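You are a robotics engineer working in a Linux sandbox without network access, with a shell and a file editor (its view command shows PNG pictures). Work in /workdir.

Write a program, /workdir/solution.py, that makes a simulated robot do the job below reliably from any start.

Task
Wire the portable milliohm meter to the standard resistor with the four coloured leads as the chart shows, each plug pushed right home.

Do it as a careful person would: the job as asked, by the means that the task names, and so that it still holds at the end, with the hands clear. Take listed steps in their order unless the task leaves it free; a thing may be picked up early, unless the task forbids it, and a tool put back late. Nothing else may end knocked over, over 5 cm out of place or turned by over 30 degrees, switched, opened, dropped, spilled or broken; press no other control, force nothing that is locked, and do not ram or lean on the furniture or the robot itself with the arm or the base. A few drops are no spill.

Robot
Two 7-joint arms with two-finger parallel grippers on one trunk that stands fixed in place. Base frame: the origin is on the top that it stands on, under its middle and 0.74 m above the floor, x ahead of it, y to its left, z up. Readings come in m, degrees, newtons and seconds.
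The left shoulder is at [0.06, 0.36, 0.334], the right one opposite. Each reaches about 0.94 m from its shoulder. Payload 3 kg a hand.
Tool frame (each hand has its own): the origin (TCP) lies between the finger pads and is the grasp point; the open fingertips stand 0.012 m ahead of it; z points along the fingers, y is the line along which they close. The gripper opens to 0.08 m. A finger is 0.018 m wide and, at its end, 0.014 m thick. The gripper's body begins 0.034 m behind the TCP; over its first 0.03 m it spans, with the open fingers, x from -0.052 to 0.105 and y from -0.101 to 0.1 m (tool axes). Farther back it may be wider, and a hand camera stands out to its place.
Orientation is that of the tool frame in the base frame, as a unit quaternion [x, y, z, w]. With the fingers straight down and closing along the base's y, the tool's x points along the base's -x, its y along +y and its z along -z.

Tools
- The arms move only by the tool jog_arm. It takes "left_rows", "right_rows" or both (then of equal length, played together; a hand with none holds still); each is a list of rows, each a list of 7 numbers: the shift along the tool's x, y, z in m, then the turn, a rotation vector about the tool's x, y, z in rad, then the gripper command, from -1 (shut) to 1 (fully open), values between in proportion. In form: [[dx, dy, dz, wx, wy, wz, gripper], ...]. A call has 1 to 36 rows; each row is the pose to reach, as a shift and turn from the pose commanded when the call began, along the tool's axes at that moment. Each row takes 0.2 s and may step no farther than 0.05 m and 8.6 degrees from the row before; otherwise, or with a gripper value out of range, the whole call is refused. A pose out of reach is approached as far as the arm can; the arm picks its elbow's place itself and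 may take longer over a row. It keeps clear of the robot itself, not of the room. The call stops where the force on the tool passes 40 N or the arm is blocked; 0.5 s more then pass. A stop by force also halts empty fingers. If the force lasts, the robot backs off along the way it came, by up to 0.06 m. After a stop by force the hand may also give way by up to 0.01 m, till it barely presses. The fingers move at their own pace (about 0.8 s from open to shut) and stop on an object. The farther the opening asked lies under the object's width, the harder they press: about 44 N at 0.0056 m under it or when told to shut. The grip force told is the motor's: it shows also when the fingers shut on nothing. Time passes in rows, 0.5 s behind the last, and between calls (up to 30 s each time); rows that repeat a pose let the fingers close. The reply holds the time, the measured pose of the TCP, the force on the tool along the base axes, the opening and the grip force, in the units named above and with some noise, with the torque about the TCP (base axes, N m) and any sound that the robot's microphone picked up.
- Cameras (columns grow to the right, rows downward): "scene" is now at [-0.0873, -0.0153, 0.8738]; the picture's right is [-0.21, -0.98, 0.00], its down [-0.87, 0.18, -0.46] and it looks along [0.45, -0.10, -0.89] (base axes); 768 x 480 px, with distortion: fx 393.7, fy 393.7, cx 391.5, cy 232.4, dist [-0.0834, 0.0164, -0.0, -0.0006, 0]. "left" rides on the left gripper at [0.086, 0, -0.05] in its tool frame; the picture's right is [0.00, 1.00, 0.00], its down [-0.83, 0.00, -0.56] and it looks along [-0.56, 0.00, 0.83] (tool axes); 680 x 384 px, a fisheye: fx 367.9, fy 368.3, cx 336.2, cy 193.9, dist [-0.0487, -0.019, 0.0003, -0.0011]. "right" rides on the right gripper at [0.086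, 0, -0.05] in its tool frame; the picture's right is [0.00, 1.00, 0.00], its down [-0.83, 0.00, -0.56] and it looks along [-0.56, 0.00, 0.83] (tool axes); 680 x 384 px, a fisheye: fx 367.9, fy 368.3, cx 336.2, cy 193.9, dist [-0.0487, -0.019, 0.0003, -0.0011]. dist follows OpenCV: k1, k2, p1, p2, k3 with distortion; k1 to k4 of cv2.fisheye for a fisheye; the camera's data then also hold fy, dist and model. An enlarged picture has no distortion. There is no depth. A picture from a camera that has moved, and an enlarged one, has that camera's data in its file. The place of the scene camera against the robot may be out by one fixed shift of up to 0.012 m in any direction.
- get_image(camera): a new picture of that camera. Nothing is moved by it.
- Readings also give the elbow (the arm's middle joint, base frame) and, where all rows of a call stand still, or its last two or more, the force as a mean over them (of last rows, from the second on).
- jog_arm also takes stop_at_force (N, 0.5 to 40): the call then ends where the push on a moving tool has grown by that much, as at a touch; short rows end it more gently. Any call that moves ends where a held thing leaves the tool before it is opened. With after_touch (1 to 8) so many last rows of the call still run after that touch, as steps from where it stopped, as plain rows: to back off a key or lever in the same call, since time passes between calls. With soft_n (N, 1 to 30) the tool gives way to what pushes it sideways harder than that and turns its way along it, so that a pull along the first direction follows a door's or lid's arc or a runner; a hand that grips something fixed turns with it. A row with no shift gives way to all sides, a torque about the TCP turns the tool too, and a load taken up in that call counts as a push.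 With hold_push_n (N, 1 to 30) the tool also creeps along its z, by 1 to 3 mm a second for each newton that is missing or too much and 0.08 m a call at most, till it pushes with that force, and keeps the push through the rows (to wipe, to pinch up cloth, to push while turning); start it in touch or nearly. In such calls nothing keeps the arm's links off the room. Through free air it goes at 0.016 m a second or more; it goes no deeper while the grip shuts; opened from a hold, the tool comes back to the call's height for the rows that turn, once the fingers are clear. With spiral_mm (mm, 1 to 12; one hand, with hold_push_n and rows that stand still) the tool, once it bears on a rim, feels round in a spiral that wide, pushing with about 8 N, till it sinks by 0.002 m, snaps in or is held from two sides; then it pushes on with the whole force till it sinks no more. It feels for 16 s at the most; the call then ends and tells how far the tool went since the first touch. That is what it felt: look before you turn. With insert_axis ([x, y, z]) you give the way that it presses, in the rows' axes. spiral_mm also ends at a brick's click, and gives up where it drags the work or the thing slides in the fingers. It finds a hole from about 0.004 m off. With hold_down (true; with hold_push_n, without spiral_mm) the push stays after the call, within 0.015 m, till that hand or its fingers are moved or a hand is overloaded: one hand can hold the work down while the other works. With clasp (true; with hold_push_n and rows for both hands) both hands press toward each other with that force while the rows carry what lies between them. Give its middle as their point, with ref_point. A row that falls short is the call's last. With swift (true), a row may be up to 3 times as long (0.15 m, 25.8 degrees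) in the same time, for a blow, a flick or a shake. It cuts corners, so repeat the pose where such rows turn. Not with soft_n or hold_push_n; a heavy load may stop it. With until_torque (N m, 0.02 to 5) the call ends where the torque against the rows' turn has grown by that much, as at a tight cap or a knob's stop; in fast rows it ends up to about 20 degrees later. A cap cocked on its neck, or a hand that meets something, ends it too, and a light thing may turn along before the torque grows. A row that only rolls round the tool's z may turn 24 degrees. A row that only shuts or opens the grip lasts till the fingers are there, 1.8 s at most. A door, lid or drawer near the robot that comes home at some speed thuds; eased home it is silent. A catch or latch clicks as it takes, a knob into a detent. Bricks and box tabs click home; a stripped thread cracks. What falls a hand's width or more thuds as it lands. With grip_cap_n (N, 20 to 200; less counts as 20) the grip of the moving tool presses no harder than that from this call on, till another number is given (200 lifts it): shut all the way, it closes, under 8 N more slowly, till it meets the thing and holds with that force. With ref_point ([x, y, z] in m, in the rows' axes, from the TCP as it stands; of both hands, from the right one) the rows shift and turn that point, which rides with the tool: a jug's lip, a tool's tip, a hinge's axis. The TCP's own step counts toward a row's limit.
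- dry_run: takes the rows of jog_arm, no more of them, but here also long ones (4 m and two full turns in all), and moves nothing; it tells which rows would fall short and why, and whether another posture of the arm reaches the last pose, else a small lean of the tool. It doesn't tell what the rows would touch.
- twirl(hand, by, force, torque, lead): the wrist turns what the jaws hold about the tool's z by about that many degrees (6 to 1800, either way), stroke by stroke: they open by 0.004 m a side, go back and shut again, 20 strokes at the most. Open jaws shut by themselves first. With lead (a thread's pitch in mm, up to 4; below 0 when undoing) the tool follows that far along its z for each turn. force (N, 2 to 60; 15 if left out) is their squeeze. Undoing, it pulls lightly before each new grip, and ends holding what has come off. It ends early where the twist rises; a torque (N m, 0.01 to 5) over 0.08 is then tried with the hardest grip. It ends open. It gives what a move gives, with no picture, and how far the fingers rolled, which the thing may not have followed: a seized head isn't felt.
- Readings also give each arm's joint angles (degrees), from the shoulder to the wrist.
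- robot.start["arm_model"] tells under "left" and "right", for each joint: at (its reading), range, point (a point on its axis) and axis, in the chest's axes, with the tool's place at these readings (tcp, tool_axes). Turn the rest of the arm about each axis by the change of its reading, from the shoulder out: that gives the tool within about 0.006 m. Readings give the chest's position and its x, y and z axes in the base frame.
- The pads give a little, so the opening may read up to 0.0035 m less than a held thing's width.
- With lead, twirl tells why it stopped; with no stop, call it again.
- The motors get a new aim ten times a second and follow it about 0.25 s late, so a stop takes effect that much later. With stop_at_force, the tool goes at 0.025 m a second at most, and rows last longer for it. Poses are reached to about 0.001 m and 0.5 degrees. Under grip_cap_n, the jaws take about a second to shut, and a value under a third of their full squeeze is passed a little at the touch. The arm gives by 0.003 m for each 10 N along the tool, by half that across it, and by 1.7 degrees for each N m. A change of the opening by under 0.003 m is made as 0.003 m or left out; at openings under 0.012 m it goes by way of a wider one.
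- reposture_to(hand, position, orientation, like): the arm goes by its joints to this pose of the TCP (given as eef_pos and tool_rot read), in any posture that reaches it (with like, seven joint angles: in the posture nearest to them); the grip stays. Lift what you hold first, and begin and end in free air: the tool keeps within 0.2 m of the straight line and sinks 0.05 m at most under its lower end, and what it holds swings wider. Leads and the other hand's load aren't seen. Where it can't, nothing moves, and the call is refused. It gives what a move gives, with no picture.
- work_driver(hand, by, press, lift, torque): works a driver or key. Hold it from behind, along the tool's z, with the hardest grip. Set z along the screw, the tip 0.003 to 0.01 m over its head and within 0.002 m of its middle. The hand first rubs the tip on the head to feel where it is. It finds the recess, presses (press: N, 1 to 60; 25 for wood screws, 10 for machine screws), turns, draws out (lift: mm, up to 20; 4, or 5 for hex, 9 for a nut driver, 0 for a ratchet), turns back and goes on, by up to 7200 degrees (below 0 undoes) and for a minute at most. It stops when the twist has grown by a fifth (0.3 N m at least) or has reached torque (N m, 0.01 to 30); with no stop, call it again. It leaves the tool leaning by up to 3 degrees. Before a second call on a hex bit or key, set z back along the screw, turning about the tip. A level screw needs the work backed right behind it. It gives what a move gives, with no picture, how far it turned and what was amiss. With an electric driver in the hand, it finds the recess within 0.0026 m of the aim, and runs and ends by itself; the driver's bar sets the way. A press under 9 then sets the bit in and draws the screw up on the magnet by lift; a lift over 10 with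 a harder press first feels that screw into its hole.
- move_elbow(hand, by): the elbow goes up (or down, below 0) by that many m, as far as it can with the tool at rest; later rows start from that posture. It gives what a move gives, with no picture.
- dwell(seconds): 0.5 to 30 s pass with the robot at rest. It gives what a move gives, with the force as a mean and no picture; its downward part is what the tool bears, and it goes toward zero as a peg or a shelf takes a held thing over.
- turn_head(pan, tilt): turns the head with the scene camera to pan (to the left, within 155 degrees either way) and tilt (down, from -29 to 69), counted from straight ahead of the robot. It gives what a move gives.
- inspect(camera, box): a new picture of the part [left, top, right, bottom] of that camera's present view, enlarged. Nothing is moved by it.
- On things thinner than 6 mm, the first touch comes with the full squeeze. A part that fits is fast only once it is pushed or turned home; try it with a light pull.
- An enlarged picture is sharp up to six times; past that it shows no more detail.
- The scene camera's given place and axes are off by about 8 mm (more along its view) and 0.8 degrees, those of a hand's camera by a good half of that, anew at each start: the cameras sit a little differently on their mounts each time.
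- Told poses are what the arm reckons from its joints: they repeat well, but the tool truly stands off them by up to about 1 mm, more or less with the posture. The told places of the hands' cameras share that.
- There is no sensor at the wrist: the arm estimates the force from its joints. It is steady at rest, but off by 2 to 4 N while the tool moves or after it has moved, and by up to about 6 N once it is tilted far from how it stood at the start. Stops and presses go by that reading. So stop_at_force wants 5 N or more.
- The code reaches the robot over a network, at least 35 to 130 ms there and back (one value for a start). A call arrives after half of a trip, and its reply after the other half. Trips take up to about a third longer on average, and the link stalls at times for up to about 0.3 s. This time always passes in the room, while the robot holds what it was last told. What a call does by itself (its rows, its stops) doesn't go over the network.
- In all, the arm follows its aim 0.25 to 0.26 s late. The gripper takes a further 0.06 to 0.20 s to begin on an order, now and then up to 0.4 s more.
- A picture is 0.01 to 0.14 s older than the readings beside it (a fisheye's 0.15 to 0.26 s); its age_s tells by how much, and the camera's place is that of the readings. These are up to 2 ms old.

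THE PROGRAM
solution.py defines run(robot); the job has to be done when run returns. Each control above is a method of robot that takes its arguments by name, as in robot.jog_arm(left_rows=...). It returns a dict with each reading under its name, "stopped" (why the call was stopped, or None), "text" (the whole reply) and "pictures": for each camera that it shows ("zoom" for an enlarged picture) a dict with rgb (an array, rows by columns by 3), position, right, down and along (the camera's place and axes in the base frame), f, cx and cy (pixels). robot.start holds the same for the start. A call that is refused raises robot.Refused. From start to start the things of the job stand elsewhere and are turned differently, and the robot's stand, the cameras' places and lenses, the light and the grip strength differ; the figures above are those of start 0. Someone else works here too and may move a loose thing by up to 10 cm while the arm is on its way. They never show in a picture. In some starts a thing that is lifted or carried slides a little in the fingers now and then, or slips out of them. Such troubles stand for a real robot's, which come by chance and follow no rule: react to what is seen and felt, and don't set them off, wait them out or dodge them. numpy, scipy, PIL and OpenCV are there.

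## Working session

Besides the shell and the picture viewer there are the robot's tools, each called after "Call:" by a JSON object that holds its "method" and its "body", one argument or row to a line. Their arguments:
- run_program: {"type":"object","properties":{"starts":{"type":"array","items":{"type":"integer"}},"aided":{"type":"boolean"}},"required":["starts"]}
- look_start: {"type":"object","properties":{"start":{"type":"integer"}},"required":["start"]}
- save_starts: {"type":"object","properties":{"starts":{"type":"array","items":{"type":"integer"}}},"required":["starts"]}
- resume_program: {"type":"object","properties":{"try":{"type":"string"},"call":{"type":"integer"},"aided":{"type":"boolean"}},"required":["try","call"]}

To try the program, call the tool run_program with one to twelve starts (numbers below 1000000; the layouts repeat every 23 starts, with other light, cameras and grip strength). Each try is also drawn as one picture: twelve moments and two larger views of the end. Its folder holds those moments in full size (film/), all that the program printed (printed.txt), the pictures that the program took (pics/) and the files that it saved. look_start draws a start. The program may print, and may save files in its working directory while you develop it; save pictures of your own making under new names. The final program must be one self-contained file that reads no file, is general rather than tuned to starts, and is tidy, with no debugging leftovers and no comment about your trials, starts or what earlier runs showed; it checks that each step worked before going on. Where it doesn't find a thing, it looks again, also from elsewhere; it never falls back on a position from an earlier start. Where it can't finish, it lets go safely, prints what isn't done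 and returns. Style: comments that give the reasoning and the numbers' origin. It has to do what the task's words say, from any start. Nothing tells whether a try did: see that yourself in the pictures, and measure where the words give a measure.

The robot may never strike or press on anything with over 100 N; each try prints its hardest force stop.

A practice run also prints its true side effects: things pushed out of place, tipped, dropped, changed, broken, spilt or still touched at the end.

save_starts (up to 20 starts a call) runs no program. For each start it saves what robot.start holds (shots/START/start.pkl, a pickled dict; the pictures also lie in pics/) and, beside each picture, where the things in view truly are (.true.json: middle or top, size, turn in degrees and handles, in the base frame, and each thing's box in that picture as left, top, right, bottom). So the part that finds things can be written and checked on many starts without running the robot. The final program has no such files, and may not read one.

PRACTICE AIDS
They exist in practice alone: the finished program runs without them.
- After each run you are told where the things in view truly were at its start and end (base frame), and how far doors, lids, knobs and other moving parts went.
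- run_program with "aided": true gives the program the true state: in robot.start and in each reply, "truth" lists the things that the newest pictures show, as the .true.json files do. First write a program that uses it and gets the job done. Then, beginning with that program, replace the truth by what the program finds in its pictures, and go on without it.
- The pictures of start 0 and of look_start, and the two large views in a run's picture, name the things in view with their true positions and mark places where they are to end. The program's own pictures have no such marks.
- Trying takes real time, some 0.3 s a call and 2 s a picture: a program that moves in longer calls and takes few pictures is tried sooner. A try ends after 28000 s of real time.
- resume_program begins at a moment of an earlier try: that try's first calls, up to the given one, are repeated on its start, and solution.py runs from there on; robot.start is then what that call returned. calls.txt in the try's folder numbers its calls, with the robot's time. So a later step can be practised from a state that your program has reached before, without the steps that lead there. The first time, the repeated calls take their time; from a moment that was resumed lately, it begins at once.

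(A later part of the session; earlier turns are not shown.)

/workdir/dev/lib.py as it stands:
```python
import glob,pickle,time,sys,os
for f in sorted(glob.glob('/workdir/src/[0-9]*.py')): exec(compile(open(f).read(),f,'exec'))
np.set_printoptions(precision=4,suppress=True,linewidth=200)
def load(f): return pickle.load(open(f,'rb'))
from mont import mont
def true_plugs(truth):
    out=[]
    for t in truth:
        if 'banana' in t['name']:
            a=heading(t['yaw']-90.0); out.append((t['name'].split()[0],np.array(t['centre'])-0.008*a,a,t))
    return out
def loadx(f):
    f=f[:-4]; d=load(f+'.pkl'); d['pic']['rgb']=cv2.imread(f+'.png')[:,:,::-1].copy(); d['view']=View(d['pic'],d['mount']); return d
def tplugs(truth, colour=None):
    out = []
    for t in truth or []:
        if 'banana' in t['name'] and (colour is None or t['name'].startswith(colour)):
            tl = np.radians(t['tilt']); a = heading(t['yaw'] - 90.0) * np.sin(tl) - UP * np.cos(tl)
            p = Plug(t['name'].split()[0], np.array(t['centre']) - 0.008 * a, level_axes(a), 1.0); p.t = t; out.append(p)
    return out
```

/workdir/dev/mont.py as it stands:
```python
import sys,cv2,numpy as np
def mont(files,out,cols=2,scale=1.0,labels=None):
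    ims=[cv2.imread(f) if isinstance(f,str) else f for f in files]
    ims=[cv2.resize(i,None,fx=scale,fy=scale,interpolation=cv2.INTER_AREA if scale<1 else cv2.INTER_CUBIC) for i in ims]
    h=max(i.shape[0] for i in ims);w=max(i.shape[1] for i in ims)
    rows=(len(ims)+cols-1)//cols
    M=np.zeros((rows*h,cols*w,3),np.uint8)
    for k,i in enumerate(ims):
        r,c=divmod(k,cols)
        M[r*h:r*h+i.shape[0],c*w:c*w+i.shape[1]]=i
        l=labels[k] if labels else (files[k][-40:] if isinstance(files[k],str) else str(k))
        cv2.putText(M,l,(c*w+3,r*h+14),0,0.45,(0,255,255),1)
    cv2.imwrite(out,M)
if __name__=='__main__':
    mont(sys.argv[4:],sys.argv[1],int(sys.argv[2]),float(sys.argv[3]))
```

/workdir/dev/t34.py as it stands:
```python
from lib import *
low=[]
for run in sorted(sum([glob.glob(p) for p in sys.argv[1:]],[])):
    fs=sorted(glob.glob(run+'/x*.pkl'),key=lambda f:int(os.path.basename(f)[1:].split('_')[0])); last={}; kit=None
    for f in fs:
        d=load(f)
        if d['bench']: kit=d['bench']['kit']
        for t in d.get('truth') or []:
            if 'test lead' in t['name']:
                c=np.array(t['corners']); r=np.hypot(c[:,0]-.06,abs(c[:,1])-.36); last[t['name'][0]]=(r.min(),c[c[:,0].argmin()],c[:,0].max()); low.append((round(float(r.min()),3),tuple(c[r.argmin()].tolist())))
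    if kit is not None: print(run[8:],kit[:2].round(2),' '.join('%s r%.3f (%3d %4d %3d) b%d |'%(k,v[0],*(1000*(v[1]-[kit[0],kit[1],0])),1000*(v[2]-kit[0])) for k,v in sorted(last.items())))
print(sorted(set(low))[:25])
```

Call:
{"method": "run_program", "body": {
  "starts": [159,182,205,145,168,191,157,180,203,143,151,147],
  "aided": true
}}

```text
start 159: the program ran to its end; ended at 869 s after 540 calls; force stops 1, the hardest at 49 N; side effects: none; picture: runs/037_start159/film.png
truly, at the start (base frame, m): yellow test lead middle [0.251, 0.188, 0.003]; yellow banana plug middle [0.106, 0.241, 0.006], turned -103.0 degrees; yellow banana plug middle [0.097, 0.202, 0.006], turned -103.0 degrees; red test lead middle [0.328, 0.291, 0.003]; red banana plug middle [0.184, 0.234, 0.007], turned -61.0 degrees; red banana plug middle [0.202, 0.199, 0.006], turned -61.0 degrees; black test lead middle [0.346, -0.614, 0.003]; black banana plug middle [0.204, -0.547, 0.006], turned -104.0 degrees; black banana plug middle [0.195, -0.588, 0.006], turned -106.0 degrees; green test lead middle [0.219, -0.59, 0.003]; green banana plug middle [0.068, -0.629, 0.006], turned -68.0 degrees; green banana plug middle [0.084, -0.666, 0.006], turned -68.0 degrees; wiring chart middle [0.589, -0.15, 0.133], turned -90.0 degrees; notebook middle [0.585, 0.255, 0.007], turned 2.0 degrees
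truly, at the end (base frame, m): yellow test lead middle [0.183, -0.19, 0.092]; yellow banana plug middle [0.239, -0.27, 0.075], turned -91.0 degrees; yellow banana plug middle [0.232, -0.078, 0.075], turned 93.0 degrees; red test lead middle [0.25, -0.123, 0.101]; red banana plug middle [0.297, -0.27, 0.075], turned 90.0 degrees; red banana plug middle [0.232, -0.033, 0.075], turned 90.0 degrees; black test lead middle [0.292, -0.293, 0.091]; black banana plug middle [0.232, -0.168, 0.075], turned 1.0 degrees; black banana plug middle [0.297, -0.35, 0.075], turned 91.0 degrees; green test lead middle [0.171, -0.232, 0.085]; green banana plug middle [0.232, -0.123, 0.075], turned 0.0 degrees; green banana plug middle [0.239, -0.35, 0.075], turned 87.0 degrees
truly, parts that move: tumble drum turns from 0 (shut) to 360 (open) degrees: 0 at the start, 0 to 0 on the way, 0 at the end

start 182: the program ran to its end; ended at 909 s after 572 calls; force stops 0; side effects: none; picture: runs/037_start182/film.png
truly, at the start (base frame, m): yellow test lead middle [0.251, 0.188, 0.003]; yellow banana plug middle [0.106, 0.241, 0.006], turned -103.0 degrees; yellow banana plug middle [0.097, 0.202, 0.006], turned -103.0 degrees; red test lead middle [0.328, 0.291, 0.003]; red banana plug middle [0.184, 0.234, 0.007], turned -61.0 degrees; red banana plug middle [0.202, 0.199, 0.006], turned -61.0 degrees; black test lead middle [0.346, -0.614, 0.003]; black banana plug middle [0.204, -0.547, 0.006], turned -104.0 degrees; black banana plug middle [0.195, -0.588, 0.006], turned -106.0 degrees; green test lead middle [0.219, -0.59, 0.003]; green banana plug middle [0.068, -0.629, 0.006], turned -68.0 degrees; green banana plug middle [0.084, -0.666, 0.006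], turned -68.0 degrees; wiring chart middle [0.589, -0.15, 0.133], turned -90.0 degrees; portable milliohm meter middle [0.267, -0.1, 0.04], turned -90.0 degrees; four-wire kit board middle [0.322, -0.19, 0.006], turned -90.0 degrees
truly, at the end (base frame, m): yellow test lead middle [0.172, -0.182, 0.078]; yellow banana plug middle [0.239, -0.27, 0.075], turned 88.0 degrees; yellow banana plug middle [0.232, -0.078, 0.075], turned 94.0 degrees; red test lead middle [0.248, -0.134, 0.105]; red banana plug middle [0.297, -0.27, 0.075], turned 0.0 degrees; red banana plug middle [0.232, -0.033, 0.075], turned 90.0 degrees; black test lead middle [0.22, -0.241, 0.092]; black banana plug middle [0.297, -0.35, 0.075], turned 88.0 degrees; black banana plug middle [0.232, -0.168, 0.075], turned -179.0 degrees; green test lead middle [0.172, -0.235, 0.087]; green banana plug middle [0.232, -0.123, 0.075], turned 3.0 degrees; green banana plug middle [0.239, -0.35, 0.075], turned 86.0 degrees
truly, parts that move: tumble drum turns from 0 (shut) to 360 (open) degrees: 0 at the start, 0 to 0 on the way, 0 at the end

start 205: the program ran to its end; ended at 1151 s after 769 calls; force stops 0; side effects: none; picture: runs/037_start205/film.png
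truly, at the start (base frame, m): yellow test lead middle [0.251, 0.188, 0.003]; yellow banana plug middle [0.106, 0.241, 0.006], turned -103.0 degrees; yellow banana plug middle [0.097, 0.202, 0.006], turned -103.0 degrees; red test lead middle [0.328, 0.291, 0.003]; red banana plug middle [0.184, 0.234, 0.007], turned -61.0 degrees; red banana plug middle [0.202, 0.199, 0.006], turned -61.0 degrees; black test lead middle [0.346, -0.614, 0.003]; black banana plug middle [0.204, -0.547, 0.006], turned -104.0 degrees; black banana plug middle [0.195, -0.588, 0.006], turned -106.0 degrees; green test lead middle [0.219, -0.59, 0.003]; green banana plug middle [0.068, -0.629, 0.006], turned -68.0 degrees; green banana plug middle [0.084, -0.666, 0.006], turned -68.0 degrees; wiring chart middle [0.589, -0.15, 0.133], turned -90.0 degrees; notebook middle [0.585, 0.255, 0.007], turned 2.0 degrees
truly, at the end (base frame, m): yellow test lead middle [0.171, -0.184, 0.08]; yellow banana plug middle [0.239, -0.27, 0.075], turned -2.0 degrees; yellow banana plug middle [0.232, -0.078, 0.075], turned 98.0 degrees; red test lead middle [0.217, -0.187, 0.103]; red banana plug middle [0.297, -0.27, 0.075], turned 180.0 degrees; red banana plug middle [0.232, -0.033, 0.075], turned 91.0 degrees; black test lead middle [0.214, -0.262, 0.107]; black banana plug middle [0.297, -0.35, 0.075], turned 176.0 degrees; black banana plug middle [0.232, -0.168, 0.075], turned -179.0 degrees; green test lead middle [0.169, -0.234, 0.09]; green banana plug middle [0.232, -0.123, 0.075], turned 5.0 degrees; green banana plug middle [0.239, -0.35, 0.075], turned 82.0 degrees
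truly, parts that move: tumble drum turns from 0 (shut) to 360 (open) degrees: 0 at the start, 0 to 0 on the way, 0 at the end

start 145: the program ran to its end; ended at 1031 s after 624 calls; force stops 0; side effects: none; picture: runs/037_start145/film.png
truly, at the start (base frame, m): yellow test lead middle [0.407, 0.351, 0.003]; yellow banana plug middle [0.26, 0.3, 0.006], turned -63.0 degrees; yellow banana plug middle [0.278, 0.264, 0.006], turned -63.0 degrees; red test lead middle [0.236, 0.225, 0.003]; red banana plug middle [0.081, 0.229, 0.006], turned -84.0 degrees; red banana plug middle [0.085, 0.189, 0.006], turned -84.0 degrees; black test lead middle [0.246, -0.664, 0.003]; black banana plug middle [0.14, -0.554, 0.006], turned -124.0 degrees; black banana plug middle [0.107, -0.59, 0.006], turned -117.0 degrees; green test lead middle [0.293, -0.642, 0.004]; green banana plug middle [0.143, -0.636, 0.006], turned -78.0 degrees; green banana plug middle [0.139, -0.681, 0.006], turned -87.0 degrees; wiring chart middle [0.589, -0.15, 0.133], turned -90.0 degrees; notebook middle [0.585, 0.255, 0.007], turned 2.0 degrees; portable milliohm meter middle [0.267, -0.1, 0.04], turned -90.0 degrees; four-wire kit board middle [0.322, -0.19, 0.006], turned -90.0 degrees
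truly, at the end (base frame, m): yellow test lead middle [0.176, -0.182, 0.081]; yellow banana plug middle [0.239, -0.27, 0.075], turned -92.0 degrees; yellow banana plug middle [0.232, -0.078, 0.075], turned 94.0 degrees; red test lead middle [0.2, -0.171, 0.107]; red banana plug middle [0.297, -0.27, 0.075], turned -1.0 degrees; red banana plug middle [0.232, -0.033, 0.075], turned 91.0 degrees; black test lead middle [0.226, -0.28, 0.098]; black banana plug middle [0.297, -0.35, 0.075], turned 90.0 degrees; black banana plug middle [0.232, -0.168, 0.075], turned -180.0 degrees; green test lead middle [0.225, -0.283, 0.094]; green banana plug middle [0.239, -0.35, 0.075], turned 93.0 degrees; green banana plug middle [0.232, -0.123, 0.075], turned -177.0 degrees
truly, parts that move: tumble drum turns from 0 (shut) to 360 (open) degrees: 0 at the start, 0 to 0 on the way, 0 at the end

start 168: the program ran to its end; ended at 1027 s after 637 calls; force stops 0; side effects: none; picture: runs/037_start168/film.png
truly, at the start (base frame, m): yellow test lead middle [0.407, 0.351, 0.003]; yellow banana plug middle [0.26, 0.3, 0.006], turned -63.0 degrees; yellow banana plug middle [0.278, 0.264, 0.006], turned -63.0 degrees; red test lead middle [0.236, 0.225, 0.003]; red banana plug middle [0.081, 0.229, 0.006], turned -84.0 degrees; red banana plug middle [0.085, 0.189, 0.006], turned -84.0 degrees; black test lead middle [0.246, -0.664, 0.003]; black banana plug middle [0.14, -0.554, 0.006], turned -124.0 degrees; black banana plug middle [0.107, -0.59, 0.006], turned -117.0 degrees; green test lead middle [0.293, -0.642, 0.004]; green banana plug middle [0.143, -0.636, 0.006], turned -78.0 degrees; green banana plug middle [0.139, -0.681, 0.006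], turned -87.0 degrees; wiring chart middle [0.589, -0.15, 0.133], turned -90.0 degrees; portable milliohm meter middle [0.267, -0.1, 0.04], turned -90.0 degrees
truly, at the end (base frame, m): yellow test lead middle [0.171, -0.181, 0.079]; yellow banana plug middle [0.239, -0.27, 0.075], turned -3.0 degrees; yellow banana plug middle [0.232, -0.078, 0.075], turned 97.0 degrees; red test lead middle [0.198, -0.172, 0.125]; red banana plug middle [0.298, -0.27, 0.075], turned -1.0 degrees; red banana plug middle [0.232, -0.033, 0.075], turned 90.0 degrees; black test lead middle [0.232, -0.244, 0.091]; black banana plug middle [0.232, -0.167, 0.075], turned 90.0 degrees; black banana plug middle [0.297, -0.35, 0.075], turned 92.0 degrees; green test lead middle [0.185, -0.231, 0.084]; green banana plug middle [0.239, -0.35, 0.075], turned 84.0 degrees; green banana plug middle [0.232, -0.123, 0.075], turned -85.0 degrees
truly, parts that move: tumble drum turns from 0 (shut) to 360 (open) degrees: 0 at the start, 0 to 0 on the way, 0 at the end

start 191: the program ran to its end; ended at 1053 s after 633 calls; force stops 0; side effects: none; picture: runs/037_start191/film.png
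truly, at the start (base frame, m): yellow test lead middle [0.407, 0.351, 0.003]; yellow banana plug middle [0.26, 0.3, 0.006], turned -63.0 degrees; yellow banana plug middle [0.278, 0.264, 0.006], turned -63.0 degrees; red test lead middle [0.236, 0.225, 0.003]; red banana plug middle [0.081, 0.229, 0.006], turned -84.0 degrees; red banana plug middle [0.085, 0.189, 0.006], turned -84.0 degrees; black test lead middle [0.246, -0.664, 0.003]; black banana plug middle [0.14, -0.554, 0.006], turned -124.0 degrees; black banana plug middle [0.107, -0.59, 0.006], turned -117.0 degrees; green test lead middle [0.293, -0.642, 0.004]; green banana plug middle [0.143, -0.636, 0.006], turned -78.0 degrees; green banana plug middle [0.139, -0.681, 0.006], turned -87.0 degrees; wiring chart middle [0.589, -0.15, 0.133], turned -90.0 degrees; portable milliohm meter middle [0.267, -0.1, 0.04], turned -90.0 degrees; four-wire kit board middle [0.322, -0.19, 0.006], turned -90.0 degrees
truly, at the end (base frame, m): yellow test lead middle [0.171, -0.174, 0.077]; yellow banana plug middle [0.239, -0.27, 0.075], turned 0.0 degrees; yellow banana plug middle [0.232, -0.078, 0.075], turned 94.0 degrees; red test lead middle [0.203, -0.17, 0.105]; red banana plug middle [0.297, -0.27, 0.075], turned 0.0 degrees; red banana plug middle [0.232, -0.033, 0.075], turned 91.0 degrees; black test lead middle [0.293, -0.271, 0.073]; black banana plug middle [0.232, -0.168, 0.075], turned -89.0 degrees; black banana plug middle [0.297, -0.35, 0.075], turned 92.0 degrees; green test lead middle [0.225, -0.263, 0.092]; green banana plug middle [0.239, -0.35, 0.075], turned 91.0 degrees; green banana plug middle [0.232, -0.123, 0.075], turned -178.0 degrees
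truly, parts that move: tumble drum turns from 0 (shut) to 360 (open) degrees: 0 at the start, 0 to 0 on the way, 0 at the end

start 157: the program ran to its end; ended at 1135 s after 723 calls; force stops 0; side effects: none; picture: runs/037_start157/film.png
truly, at the start (base frame, m): yellow test lead middle [0.235, 0.134, 0.003]; yellow banana plug middle [0.111, 0.227, 0.006], turned -119.0 degrees; yellow banana plug middle [0.091, 0.192, 0.006], turned -119.0 degrees; red test lead middle [0.42, 0.209, 0.003]; red banana plug middle [0.312, 0.252, 0.006], turned -129.0 degrees; red banana plug middle [0.287, 0.221, 0.006], turned -128.0 degrees; black test lead middle [0.24, -0.647, 0.003]; black banana plug middle [0.107, -0.592, 0.006], turned -123.0 degrees; black banana plug middle [0.085, -0.626, 0.006], turned -123.0 degrees; green test lead middle [0.35, -0.762, 0.003]; green banana plug middle [0.227, -0.669, 0.006], turned -120.0 degrees; green banana plug middle [0.207, -0.704, 0.006], turned -120.0 degrees; wiring chart middle [0.589, -0.15, 0.133], turned -90.0 degrees; standard resistor middle [0.267, -0.31, 0.04], turned -90.0 degrees; portable milliohm meter middle [0.267, -0.1, 0.04], turned -90.0 degrees; four-wire kit board middle [0.322, -0.19, 0.006], turned -90.0 degrees
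truly, at the end (base frame, m): yellow test lead middle [0.168, -0.174, 0.081]; yellow banana plug middle [0.232, -0.078, 0.075], turned 96.0 degrees; yellow banana plug middle [0.239, -0.27, 0.075], turned 89.0 degrees; red test lead middle [0.237, -0.141, 0.1]; red banana plug middle [0.232, -0.033, 0.075], turned 89.0 degrees; red banana plug middle [0.297, -0.271, 0.075], turned -89.0 degrees; black test lead middle [0.294, -0.257, 0.083]; black banana plug middle [0.297, -0.35, 0.075], turned 93.0 degrees; black banana plug middle [0.232, -0.168, 0.075], turned 1.0 degrees; green test lead middle [0.185, -0.232, 0.084]; green banana plug middle [0.239, -0.35, 0.075], turned 83.0 degrees; green banana plug middle [0.232, -0.123, 0.075], turned -86.0 degrees
truly, parts that move: tumble drum turns from 0 (shut) to 360 (open) degrees: 0 at the start, 0 to 0 on the way, 0 at the end

start 180: the program ran to its end; ended at 1124 s after 728 calls; force stops 0; side effects: kelvin black lead is still touched; picture: runs/037_start180/film.png
truly, at the start (base frame, m): yellow test lead middle [0.235, 0.134, 0.003]; yellow banana plug middle [0.111, 0.227, 0.006], turned -119.0 degrees; yellow banana plug middle [0.091, 0.192, 0.006], turned -119.0 degrees; red test lead middle [0.42, 0.209, 0.003]; red banana plug middle [0.312, 0.252, 0.006], turned -129.0 degrees; red banana plug middle [0.287, 0.221, 0.006], turned -128.0 degrees; black test lead middle [0.24, -0.647, 0.003]; black banana plug middle [0.107, -0.592, 0.006], turned -123.0 degrees; black banana plug middle [0.085, -0.626, 0.006], turned -123.0 degrees; green test lead middle [0.35, -0.762, 0.003]; green banana plug middle [0.227, -0.669, 0.006], turned -120.0 degrees; green banana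 plug middle [0.207, -0.704, 0.006], turned -120.0 degrees; wiring chart middle [0.589, -0.15, 0.133], turned -90.0 degrees; standard resistor middle [0.267, -0.31, 0.04], turned -90.0 degrees; portable milliohm meter middle [0.267, -0.1, 0.04], turned -90.0 degrees; four-wire kit board middle [0.322, -0.19, 0.006], turned -90.0 degrees
truly, at the end (base frame, m): yellow test lead middle [0.163, -0.182, 0.088]; yellow banana plug middle [0.232, -0.078, 0.075], turned 105.0 degrees; yellow banana plug middle [0.239, -0.27, 0.075], turned -100.0 degrees; red test lead middle [0.259, -0.107, 0.101]; red banana plug middle [0.297, -0.27, 0.075], turned -88.0 degrees; red banana plug middle [0.232, -0.033, 0.075], turned 90.0 degrees; black test lead middle [0.206, -0.308, 0.155]; black banana plug middle [0.297, -0.35, 0.075], turned 83.0 degrees; black banana plug middle [0.232, -0.168, 0.075], turned -93.0 degrees; green test lead middle [0.23, -0.27, 0.091]; green banana plug middle [0.239, -0.35, 0.075], turned 93.0 degrees; green banana plug middle [0.232, -0.123, 0.075], turned -172.0 degrees
truly, parts that move: tumble drum turns from 0 (shut) to 360 (open) degrees: 0 at the start, 0 to 0 on the way, 0 at the end

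start 203: the program ran to its end; ended at 969 s after 596 calls; force stops 0; side effects: none; picture: runs/037_start203/film.png
truly, at the start (base frame, m): yellow test lead middle [0.235, 0.134, 0.003]; yellow banana plug middle [0.111, 0.227, 0.006], turned -119.0 degrees; yellow banana plug middle [0.091, 0.192, 0.006], turned -119.0 degrees; red test lead middle [0.42, 0.209, 0.003]; red banana plug middle [0.312, 0.252, 0.006], turned -129.0 degrees; red banana plug middle [0.287, 0.221, 0.006], turned -129.0 degrees; black test lead middle [0.24, -0.647, 0.003]; black banana plug middle [0.107, -0.592, 0.006], turned -123.0 degrees; black banana plug middle [0.085, -0.626, 0.006], turned -123.0 degrees; green test lead middle [0.35, -0.762, 0.003]; green banana plug middle [0.227, -0.669, 0.006], turned -120.0 degrees; green banana plug middle [0.207, -0.704, 0.006], turned -120.0 degrees; wiring chart middle [0.589, -0.15, 0.133], turned -90.0 degrees
truly, at the end (base frame, m): yellow test lead middle [0.166, -0.175, 0.084]; yellow banana plug middle [0.232, -0.078, 0.075], turned 95.0 degrees; yellow banana plug middle [0.239, -0.27, 0.075], turned 87.0 degrees; red test lead middle [0.247, -0.144, 0.106]; red banana plug middle [0.232, -0.033, 0.075], turned 90.0 degrees; red banana plug middle [0.297, -0.27, 0.075], turned -90.0 degrees; black test lead middle [0.309, -0.292, 0.088]; black banana plug middle [0.297, -0.35, 0.075], turned 92.0 degrees; black banana plug middle [0.232, -0.168, 0.075], turned -90.0 degrees; green test lead middle [0.169, -0.235, 0.089]; green banana plug middle [0.232, -0.123, 0.075], turned 4.0 degrees; green banana plug middle [0.239, -0.35, 0.075], turned 84.0 degrees
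truly, parts that move: tumble drum turns from 0 (shut) to 360 (open) degrees: 0 at the start, 0 to 0 on the way, 0 at the end

start 143: the program ran to its end; ended at 1021 s after 628 calls; force stops 0; side effects: none; picture: runs/037_start143/film.png
truly, at the start (base frame, m): yellow test lead middle [0.235, 0.277, 0.003]; yellow banana plug middle [0.093, 0.215, 0.006], turned -59.0 degrees; yellow banana plug middle [0.114, 0.18, 0.006], turned -59.0 degrees; red test lead middle [0.41, 0.195, 0.003]; red banana plug middle [0.28, 0.254, 0.006], turned -84.0 degrees; red banana plug middle [0.284, 0.214, 0.006], turned -84.0 degrees; black test lead middle [0.331, -0.59, 0.003]; black banana plug middle [0.178, -0.561, 0.006], turned -93.0 degrees; black banana plug middle [0.176, -0.601, 0.006], turned -93.0 degrees; green test lead middle [0.41, -0.679, 0.003]; green banana plug middle [0.262, -0.634, 0.006], turned -99.0 degrees; green banana plug middle [0.255, -0.673, 0.006], turned -99.0 degrees; wiring chart middle [0.591, -0.157, 0.133], turned -89.0 degrees; standard resistor middle [0.267, -0.31, 0.04], turned -90.0 degrees; four-wire kit board middle [0.322, -0.19, 0.006], turned -90.0 degrees; portable milliohm meter middle [0.267, -0.1, 0.04], turned -90.0 degrees
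truly, at the end (base frame, m): yellow test lead middle [0.175, -0.184, 0.085]; yellow banana plug middle [0.239, -0.27, 0.075], turned -92.0 degrees; yellow banana plug middle [0.232, -0.078, 0.075], turned 94.0 degrees; red test lead middle [0.211, -0.172, 0.107]; red banana plug middle [0.232, -0.033, 0.075], turned 91.0 degrees; red banana plug middle [0.297, -0.27, 0.075], turned -90.0 degrees; black test lead middle [0.293, -0.293, 0.09]; black banana plug middle [0.232, -0.168, 0.075], turned 2.0 degrees; black banana plug middle [0.297, -0.35, 0.075], turned 92.0 degrees; green test lead middle [0.224, -0.261, 0.091]; green banana plug middle [0.239, -0.35, 0.075], turned 90.0 degrees; green banana plug middle [0.232, -0.123, 0.075], turned -178.0 degrees
truly, parts that move: tumble drum turns from 0 (shut) to 360 (open) degrees: 0 at the start, 0 to 0 on the way, 0 at the end

start 151: the program ran to its end; ended at 939 s after 564 calls; force stops 0; side effects: none; picture: runs/037_start151/film.png
truly, at the start (base frame, m): yellow test lead middle [0.324, 0.391, 0.003]; yellow banana plug middle [0.186, 0.436, 0.006], turned -117.0 degrees; yellow banana plug middle [0.168, 0.401, 0.006], turned -117.0 degrees; red test lead middle [0.45, 0.352, 0.003]; red banana plug middle [0.315, 0.364, 0.006], turned -112.0 degrees; red banana plug middle [0.3, 0.326, 0.006], turned -112.0 degrees; black test lead middle [0.492, -0.541, 0.003]; black banana plug middle [0.372, -0.436, 0.006], turned -125.0 degrees; black banana plug middle [0.357, -0.474, 0.006], turned -120.0 degrees; green test lead middle [0.463, -0.565, 0.004]; green banana plug middle [0.315, -0.516, 0.006], turned -102.0 degrees; green banana plug middle [0.308, -0.555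, 0.006], turned -102.0 degrees; wiring chart middle [0.642, 0.058, 0.133], turned -89.0 degrees; tumble drum middle [0.95, -0.371, 0.231], turned to 0.0 degrees (shut 0.0, open 360.0); portable milliohm meter middle [0.317, 0.05, 0.04], turned -90.0 degrees; notebook middle [0.635, 0.405, 0.007], turned 2.0 degrees
truly, at the end (base frame, m): yellow test lead middle [0.216, -0.026, 0.085]; yellow banana plug middle [0.282, 0.072, 0.075], turned 92.0 degrees; yellow banana plug middle [0.289, -0.12, 0.075], turned 177.0 degrees; red test lead middle [0.254, -0.011, 0.122]; red banana plug middle [0.282, 0.117, 0.075], turned 90.0 degrees; red banana plug middle [0.347, -0.12, 0.075], turned -90.0 degrees; black test lead middle [0.328, -0.131, 0.096]; black banana plug middle [0.347, -0.2, 0.075], turned 90.0 degrees; black banana plug middle [0.282, -0.018, 0.075], turned -179.0 degrees; green test lead middle [0.222, -0.088, 0.088]; green banana plug middle [0.282, 0.027, 0.075], turned 94.0 degrees; green banana plug middle [0.289, -0.2, 0.075], turned 85.0 degrees
truly, parts that move: tumble drum turns from 0 (shut) to 360 (open) degrees: 0 at the start, 0 to 0 on the way, 0 at the end; drum hatch turns from 0 (shut) to 110 (open) degrees: 0 at the start, 0 to 0 on the way, 0 at the end

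start 147: the program ran to its end; ended at 1231 s after 781 calls; force stops 0; side effects: none; picture: runs/037_start147/film.png
truly, at the start (base frame, m): yellow test lead middle [0.332, 0.351, 0.004]; yellow banana plug middle [0.2, 0.428, 0.006], turned -110.0 degrees; yellow banana plug middle [0.18, 0.393, 0.006], turned -113.0 degrees; red test lead middle [0.371, 0.338, 0.004]; red banana plug middle [0.216, 0.341, 0.006], turned -87.0 degrees; red banana plug middle [0.221, 0.299, 0.006], turned -85.0 degrees; black test lead middle [0.467, -0.553, 0.003]; black banana plug middle [0.328, -0.484, 0.006], turned -109.0 degrees; black banana plug middle [0.315, -0.522, 0.006], turned -109.0 degrees; green test lead middle [0.361, -0.445, 0.005]; green banana plug middle [0.216, -0.494, 0.006], turned -62.0 degrees; green banana plug middle [0.235, -0.529, 0.006], turned -62.0 degrees; wiring chart middle [0.639, -0.05, 0.133], turned -90.0 degrees; standard resistor middle [0.317, -0.21, 0.04], turned -90.0 degrees; four-wire kit board middle [0.372, -0.09, 0.006], turned -90.0 degrees; notebook middle [0.635, 0.355, 0.007], turned 2.0 degrees
truly, at the end (base frame, m): yellow test lead middle [0.219, -0.08, 0.078]; yellow banana plug middle [0.282, 0.022, 0.075], turned 94.0 degrees; yellow banana plug middle [0.289, -0.17, 0.075], turned 177.0 degrees; red test lead middle [0.26, -0.071, 0.114]; red banana plug middle [0.347, -0.17, 0.075], turned -90.0 degrees; red banana plug middle [0.282, 0.067, 0.075], turned 91.0 degrees; black test lead middle [0.257, -0.142, 0.086]; black banana plug middle [0.282, -0.067, 0.075], turned 1.0 degrees; black banana plug middle [0.347, -0.25, 0.075], turned 88.0 degrees; green test lead middle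 [0.284, -0.159, 0.087]; green banana plug middle [0.289, -0.25, 0.075], turned 92.0 degrees; green banana plug middle [0.282, -0.022, 0.075], turned 92.0 degrees
```

```bash
cd /workdir; for d in runs/037*; do echo "$d: $(grep -E '^(=====|Setback|SNAG|Not done|TOW|OUT|MOVED)' $d/printed.txt | sed -E 's/TOW (Plug|Cord).*/tow\1/; s/===== //; s/ (left|right)$//; s/Setback: the/!/' | cut -c1-70 | tr '\n' ';')"; done; grep -n -B8 -A6 'passed its limit' runs/037_start159/printed.txt | cut -c1-220; cat dev/t36.py; cd dev; python3 t36.py ../runs/037_start180 | cut -c1-200 | tail -30
```

```text
runs/037_start143: green P2;green U-;towPlug;yellow U+;! left arm stopped in row 4 (left hand): the held thing left the tool;;yellow U+;yellow P1;black C2;black I-;towPlug;red I+;towPlug;red C1;
runs/037_start145: green P2;green U-;yellow U+;towPlug;yellow P1;! left arm stopped in row 6 (left hand): the held thing left the tool;;yellow P1;black C2;black I-;towPlug;red I+;red C1;
runs/037_start147: green P2;green U-;yellow U+;yellow P1;black C2;black I-;towCord;! fingers did not close on the red lead alone;towCord;towPlug;red I+;red C1;
runs/037_start151: green P2;towPlug;green U-;yellow U+;yellow P1;towPlug;black C2;black I-;red I+;red C1;
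runs/037_start157: green P2;green U-;yellow U+;towPlug;yellow P1;! yellow plug has turned too far in the fingers;yellow P1;black C2;towPlug;black I-;! black plug has turned too far in the fingers;black I-;red I+;red C1;
runs/037_start159: green P2;towPlug;green U-;yellow U+;yellow P1;black C2;black I-;red I+;red C1;
runs/037_start168: green P2;green U-;yellow U+;towPlug;yellow P1;black C2;black I-;! black cord would come to lie against the robot;black I-;towPlug;red I+;towPlug;red C1;
runs/037_start180: green P2;green U-;yellow U+;yellow P1;black C2;black I-;! black cord would come to lie against the robot;black I-;red I+;! red plug did not find socket I+;! fingers did not close on the red lead alone;red I+;red C1;
runs/037_start182: green P2;green U-;yellow U+;yellow P1;towPlug;black C2;black I-;red I+;towPlug;red C1;
runs/037_start191: green P2;green U-;yellow U+;towPlug;yellow P1;! yellow plug has turned too far in the fingers;yellow P1;black C2;black I-;towPlug;red I+;red C1;
runs/037_start203: green P2;green U-;yellow U+;towPlug;yellow P1;black C2;black I-;! black cord would come to lie against the robot;black I-;red I+;red C1;
runs/037_start205: green P2;green U-;yellow U+;yellow P1;towCord;black C2;black I-;red I+;! red plug did not find socket I+;red I+;red C1;
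124-#101 sideways_error/dwel t=149.4 w=201 None
125-#102 sideways_error/insp t=149.4 w=202 x102_right_sideways_error
126-      T [0.139, -0.686, 0.006] 19 90 | [0.239, -0.349, 0.097] 179 0
127-SIDE 0.4 -0.1 0.54 True
128-#103 enter/jog_ t=150.3 w=206 r 1  [0.2495, -0.3506, 0.1136] F [0.2, 2.5, -2.0] w 0.011 q [64, -9, -65, 164, -7, 65, -172] 
129-#104 enter/jog_ t=152.3 w=212 r 7 {'stop_at_force': 6.0} [0.2488, -0.3503, 0.1055] F [-2.1, 2.1, 0.6] w 0.011 q [66, -6, -66, 164, -5, 63, -174] 
130-LEFT [-0.1  0.2 10.2]
131-#105 push_home/jog_ t=154.4 w=220 r 8 {'stop_at_force': 9.0} [0.2491, -0.3501, 0.0955] F [0.0, 3.0, -2.5] w 0.011 q [68, -1, -66, 164, 0, 60, -178] ['heard: snap', "stopped in row 8 (right hand): the force on the too
132:#106 press/jog_ t=155.4 w=224 r 6 {'hold_push_n': 30.0} [0.2496, -0.3501, 0.0956] F [-0.9, 0.7, 0.9] w 0.011 q [68, 1, -66, 163, 2, 61, -180] ['stopped in row 3 (right hand): the force on the tool passed its limit at
133-#107 press/jog_ t=156.2 w=226 r 1  [0.2496, -0.3501, 0.0956] F [-1.1, 1.0, 0.1] w 0.011 q [68, 1, -66, 163, 2, 61, -180] 
134-#108 let_go/jog_ t=157.5 w=230 r 2  [0.2495, -0.3501, 0.0945] F [-1.0, 0.9, -1.1] w 0.022 q [68, 2, -66, 163, 3, 61, -181] 
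135-#109 let_go/jog_ t=158.4 w=232 r 1  [0.2775, -0.3503, 0.1235] F [-0.4, 2.9, -1.0] w 0.022 q [67, -4, -66, 158, -3, 68, -176] 
136-#110 push_home/jog_ t=159.4 w=235 r 2  [0.2697, -0.3498, 0.1285] F [-0.9, 2.1, -2.8] w 0.022 q [53, -24, -59, 168, -21, 61, -161] 
137-#111 push_home/dwel t=160.4 w=237 None
138-#112 push_home/insp t=160.4 w=238 x112_right_push_home
from lib import *
for run in sys.argv[1:]:
    print(run); last=None
    for f in sorted(glob.glob(run+'/x*.pkl'),key=lambda f:int(os.path.basename(f)[1:].split('_')[0])):
        d=load(f)
        if not d['bench'] or 'C2' not in d['bench']['seated']: continue
        k=np.array([*d['bench']['kit'][:2],0])
        for t in d.get('truth') or []:
            if t['name'].startswith('black test'):
                c=np.array(t['centre'])
                if last is None or np.linalg.norm(c-last)>0.006: print('  ',os.path.basename(f)[:-4].ljust(28),((c-k)*1000).round(),((np.array(t['corners'])-k)*1000).round().astype(int).tolist()); last=c
../runs/037_start180
   x344_right_push_home         [   2. -366.   51.] [[30, -250, 111], [1, -266, 131], [11, -544, 5], [11, -544, 5]]
   x374_scene_overview          [ -10. -286.  283.] [[69, -251, 402], [30, -250, 111], [-48, -317, 221], [-34, -345, 272]]
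   x377_scene_overview          [ -77. -153.   96.] [[30, -250, 106], [-85, -51, 139], [-151, -161, 53], [30, -250, 106]]
   x393_right_check_kit         [ -41. -368.   42.] [[30, -250, 106], [-105, -333, 2], [-4, -540, 6], [-4, -540, 6]]
   x417_scene_overview          [  38. -315.  267.] [[71, -368, 255], [71, -251, 401], [4, -266, 140], [7, -345, 197]]
   x420_scene_overview          [ -65. -212.  164.] [[30, -250, 106], [-34, -67, 159], [-42, -79, 171], [-128, -275, 187]]
   x426_right_take_aim          [ -66. -213.  175.] [[30, -250, 106], [-34, -67, 194], [-43, -79, 205], [-129, -279, 192]]
   x432_right_sideways_error    [ -61. -212.  161.] [[-35, -67, 146], [-35, -67, 146], [-126, -272, 188], [30, -250, 106]]
   x442_right_push_home         [ -60. -211.  154.] [[-35, -67, 125], [-35, -67, 125], [-125, -268, 183], [30, -250, 106]]
```

```bash
cd /workdir; python3 dev/mont.py /tmp/m.png 3 0.8 runs/037_start180/x417_scene_overview.png runs/037_start180/x420_scene_overview.png runs/037_start180/film/11*.png $(ls runs/037_start180/x4[2-6]*left_take_aim.png | head -1) $(ls runs/037_start180/x4[4-6]*check_kit.png | head -2); cd dev; python3 t36.py ../runs/035_start88 ../runs/035_start111 ../runs/035_start122 | cut -c1-180; python3 t34.py '../runs/037*' | cut -c1-200
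```

```text
../runs/035_start88
   x367_right_push_home         [  -1. -365.   51.] [[30, -249, 111], [5, -262, 132], [1, -543, 5], [1, -543, 5]]
   x403_right_take_aim          [ -86. -154.  161.] [[30, -250, 106], [-65, -52, 207], [-126, -65, 158], [-70, -236, 135]]
   x409_right_sideways_error    [ -87. -159.  153.] [[-35, -67, 146], [-121, -66, 156], [-156, -195, 176], [30, -250, 106]]
   x414_right_take_aim          [ -87. -154.  161.] [[-36, -67, 174], [-115, -53, 174], [-155, -189, 172], [30, -250, 106]]
   x419_right_sideways_error    [ -86. -159.  153.] [[-32, -67, 146], [-119, -67, 158], [-155, -196, 177], [30, -250, 106]]
   x424_right_take_aim          [ -87. -154.  162.] [[-35, -67, 175], [-114, -54, 174], [-155, -189, 173], [30, -250, 106]]
   x429_right_sideways_error    [ -88. -158.  152.] [[-36, -67, 146], [-122, -65, 155], [-156, -195, 176], [30, -250, 106]]
   x434_right_take_aim          [ -88. -155.  161.] [[-37, -67, 174], [-115, -53, 173], [-155, -189, 172], [30, -250, 106]]
   x439_right_sideways_error    [ -87. -158.  153.] [[-35, -65, 146], [-121, -66, 156], [-155, -196, 177], [30, -250, 106]]
   x444_right_take_aim          [ -87. -154.  161.] [[-36, -66, 174], [-112, -51, 177], [-155, -189, 173], [30, -250, 106]]
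   x449_right_sideways_error    [ -87. -159.  152.] [[-34, -68, 146], [-120, -66, 156], [-156, -196, 176], [30, -250, 106]]
   x459_right_push_home         [ -77. -187.  157.] [[30, -250, 106], [-35, -68, 111], [-104, -125, 163], [-144, -232, 188]]
../runs/035_start111
   x360_right_push_home         [ -14. -363.   51.] [[30, -250, 111], [8, -259, 132], [-48, -541, 5], [-48, -541, 5]]
   x397_right_take_aim          [ -88. -173.  169.] [[-37, -67, 174], [-120, -80, 188], [-149, -225, 183], [30, -250, 106]]
   x403_right_sideways_error    [ -75. -196.  163.] [[30, -250, 106], [-36, -68, 127], [-96, -129, 177], [-139, -248, 193]]
   x413_right_push_home         [ -72. -196.  157.] [[30, -250, 106], [-35, -68, 106], [-86, -122, 161], [-135, -244, 185]]
../runs/035_start122
   x343_right_push_home         [ -15. -341.   48.] [[30, -250, 106], [-52, -280, 111], [-55, -509, 6], [-55, -509, 6]]
   x380_right_take_aim          [ -72. -153.  131.] [[-36, -67, 175], [-69, -64, 185], [-153, -169, 112], [30, -250, 106]]
   x386_right_sideways_error    [ -73. -154.  118.] [[-35, -67, 146], [-80, -67, 141], [-150, -173, 109], [29, -250, 106]]
037_start143 [ 0.27 -0.1 ] b r0.219 (-47  -73 129) b91 | g r0.122 (-85 -263 104) b-28 | r r0.227 (-86   18 112) b31 | y r0.165 (-139 -109  22) b-28 |
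037_start145 [ 0.27 -0.1 ] b r0.151 (-90  -83  98) b31 | g r0.119 (-88 -281  96) b-10 | r r0.175 (-134  -83  58) b31 | y r0.165 (-133 -111  14) b-26 |
037_start147 [0.32 0.  ] b r0.296 (-102 -103  92) b30 | g r0.209 (-66 -274  95) b-11 | r r0.301 (-97 -105  66) b30 | y r0.280 (-160  -67  17) b-27 |
037_start151 [0.32 0.05] b r0.277 (-53  -78 122) b82 | g r0.261 (-154 -123  29) b-26 | r r0.330 (-137  -52 123) b31 | y r0.330 (-170  -82  35) b-28 |
037_start157 [ 0.27 -0.1 ] b r0.232 (-56  -66 117) b93 | g r0.168 (-63  -43 130) b-28 | r r0.205 (-86   60  91) b30 | y r0.171 (-161  -61  21) b-28 |
037_start159 [ 0.27 -0.1 ] b r0.219 (-48  -79 130) b81 | g r0.121 (-162 -125  34) b-28 | r r0.227 (-85   79 110) b29 | y r0.165 (-80 -154 133) b-27 |
037_start168 [ 0.27 -0.1 ] b r0.179 (-95 -120 124) b30 | g r0.167 (-67  -46 129) b-27 | r r0.165 (-143 -108 105) b31 | y r0.173 (-159  -93  15) b-27 |
037_start180 [ 0.27 -0.1 ] b r0.081 (-126 -262 185) b29 | g r0.118 (-89 -262 100) b-28 | r r0.254 (-99   74 120) b34 | y r0.168 (-181  -67  43) b-28 |
037_start182 [ 0.27 -0.1 ] b r0.183 (-99 -111 115) b30 | g r0.120 (-160 -127  34) b-26 | r r0.229 (-54   81 100) b31 | y r0.181 (-160  -85  17) b-27 |
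037_start191 [ 0.27 -0.1 ] b r0.224 (-51  -76 123) b72 | g r0.118 (-89 -263 106) b-28 | r r0.178 (-134  -81  55) b29 | y r0.175 (-163  -90  17) b-28 |
037_start203 [ 0.27 -0.1 ] b r0.236 (-35  -67 106) b71 | g r0.118 (-168 -125  42) b-28 | r r0.203 (-79   60  88) b31 | y r0.168 (-164  -63  25) b-28 |
037_start205 [ 0.27 -0.1 ] b r0.127 (-94 -202  51) b29 | g r0.119 (-167 -126  42) b-28 | r r0.230 (-82   35 117) b31 | y r0.169 (-157  -99  16) b-28 |
[(0.08, (0.138, -0.379, 0.192)), (0.08, (0.139, -0.375, 0.187)), (0.081, (0.141, -0.363, 0.185)), (0.082, (0.136, -0.329, 0.166)), (0.082, (0.141, -0.372, 0.188)), (0.082, (0.142, -0.368, 0.183)), (0.
```

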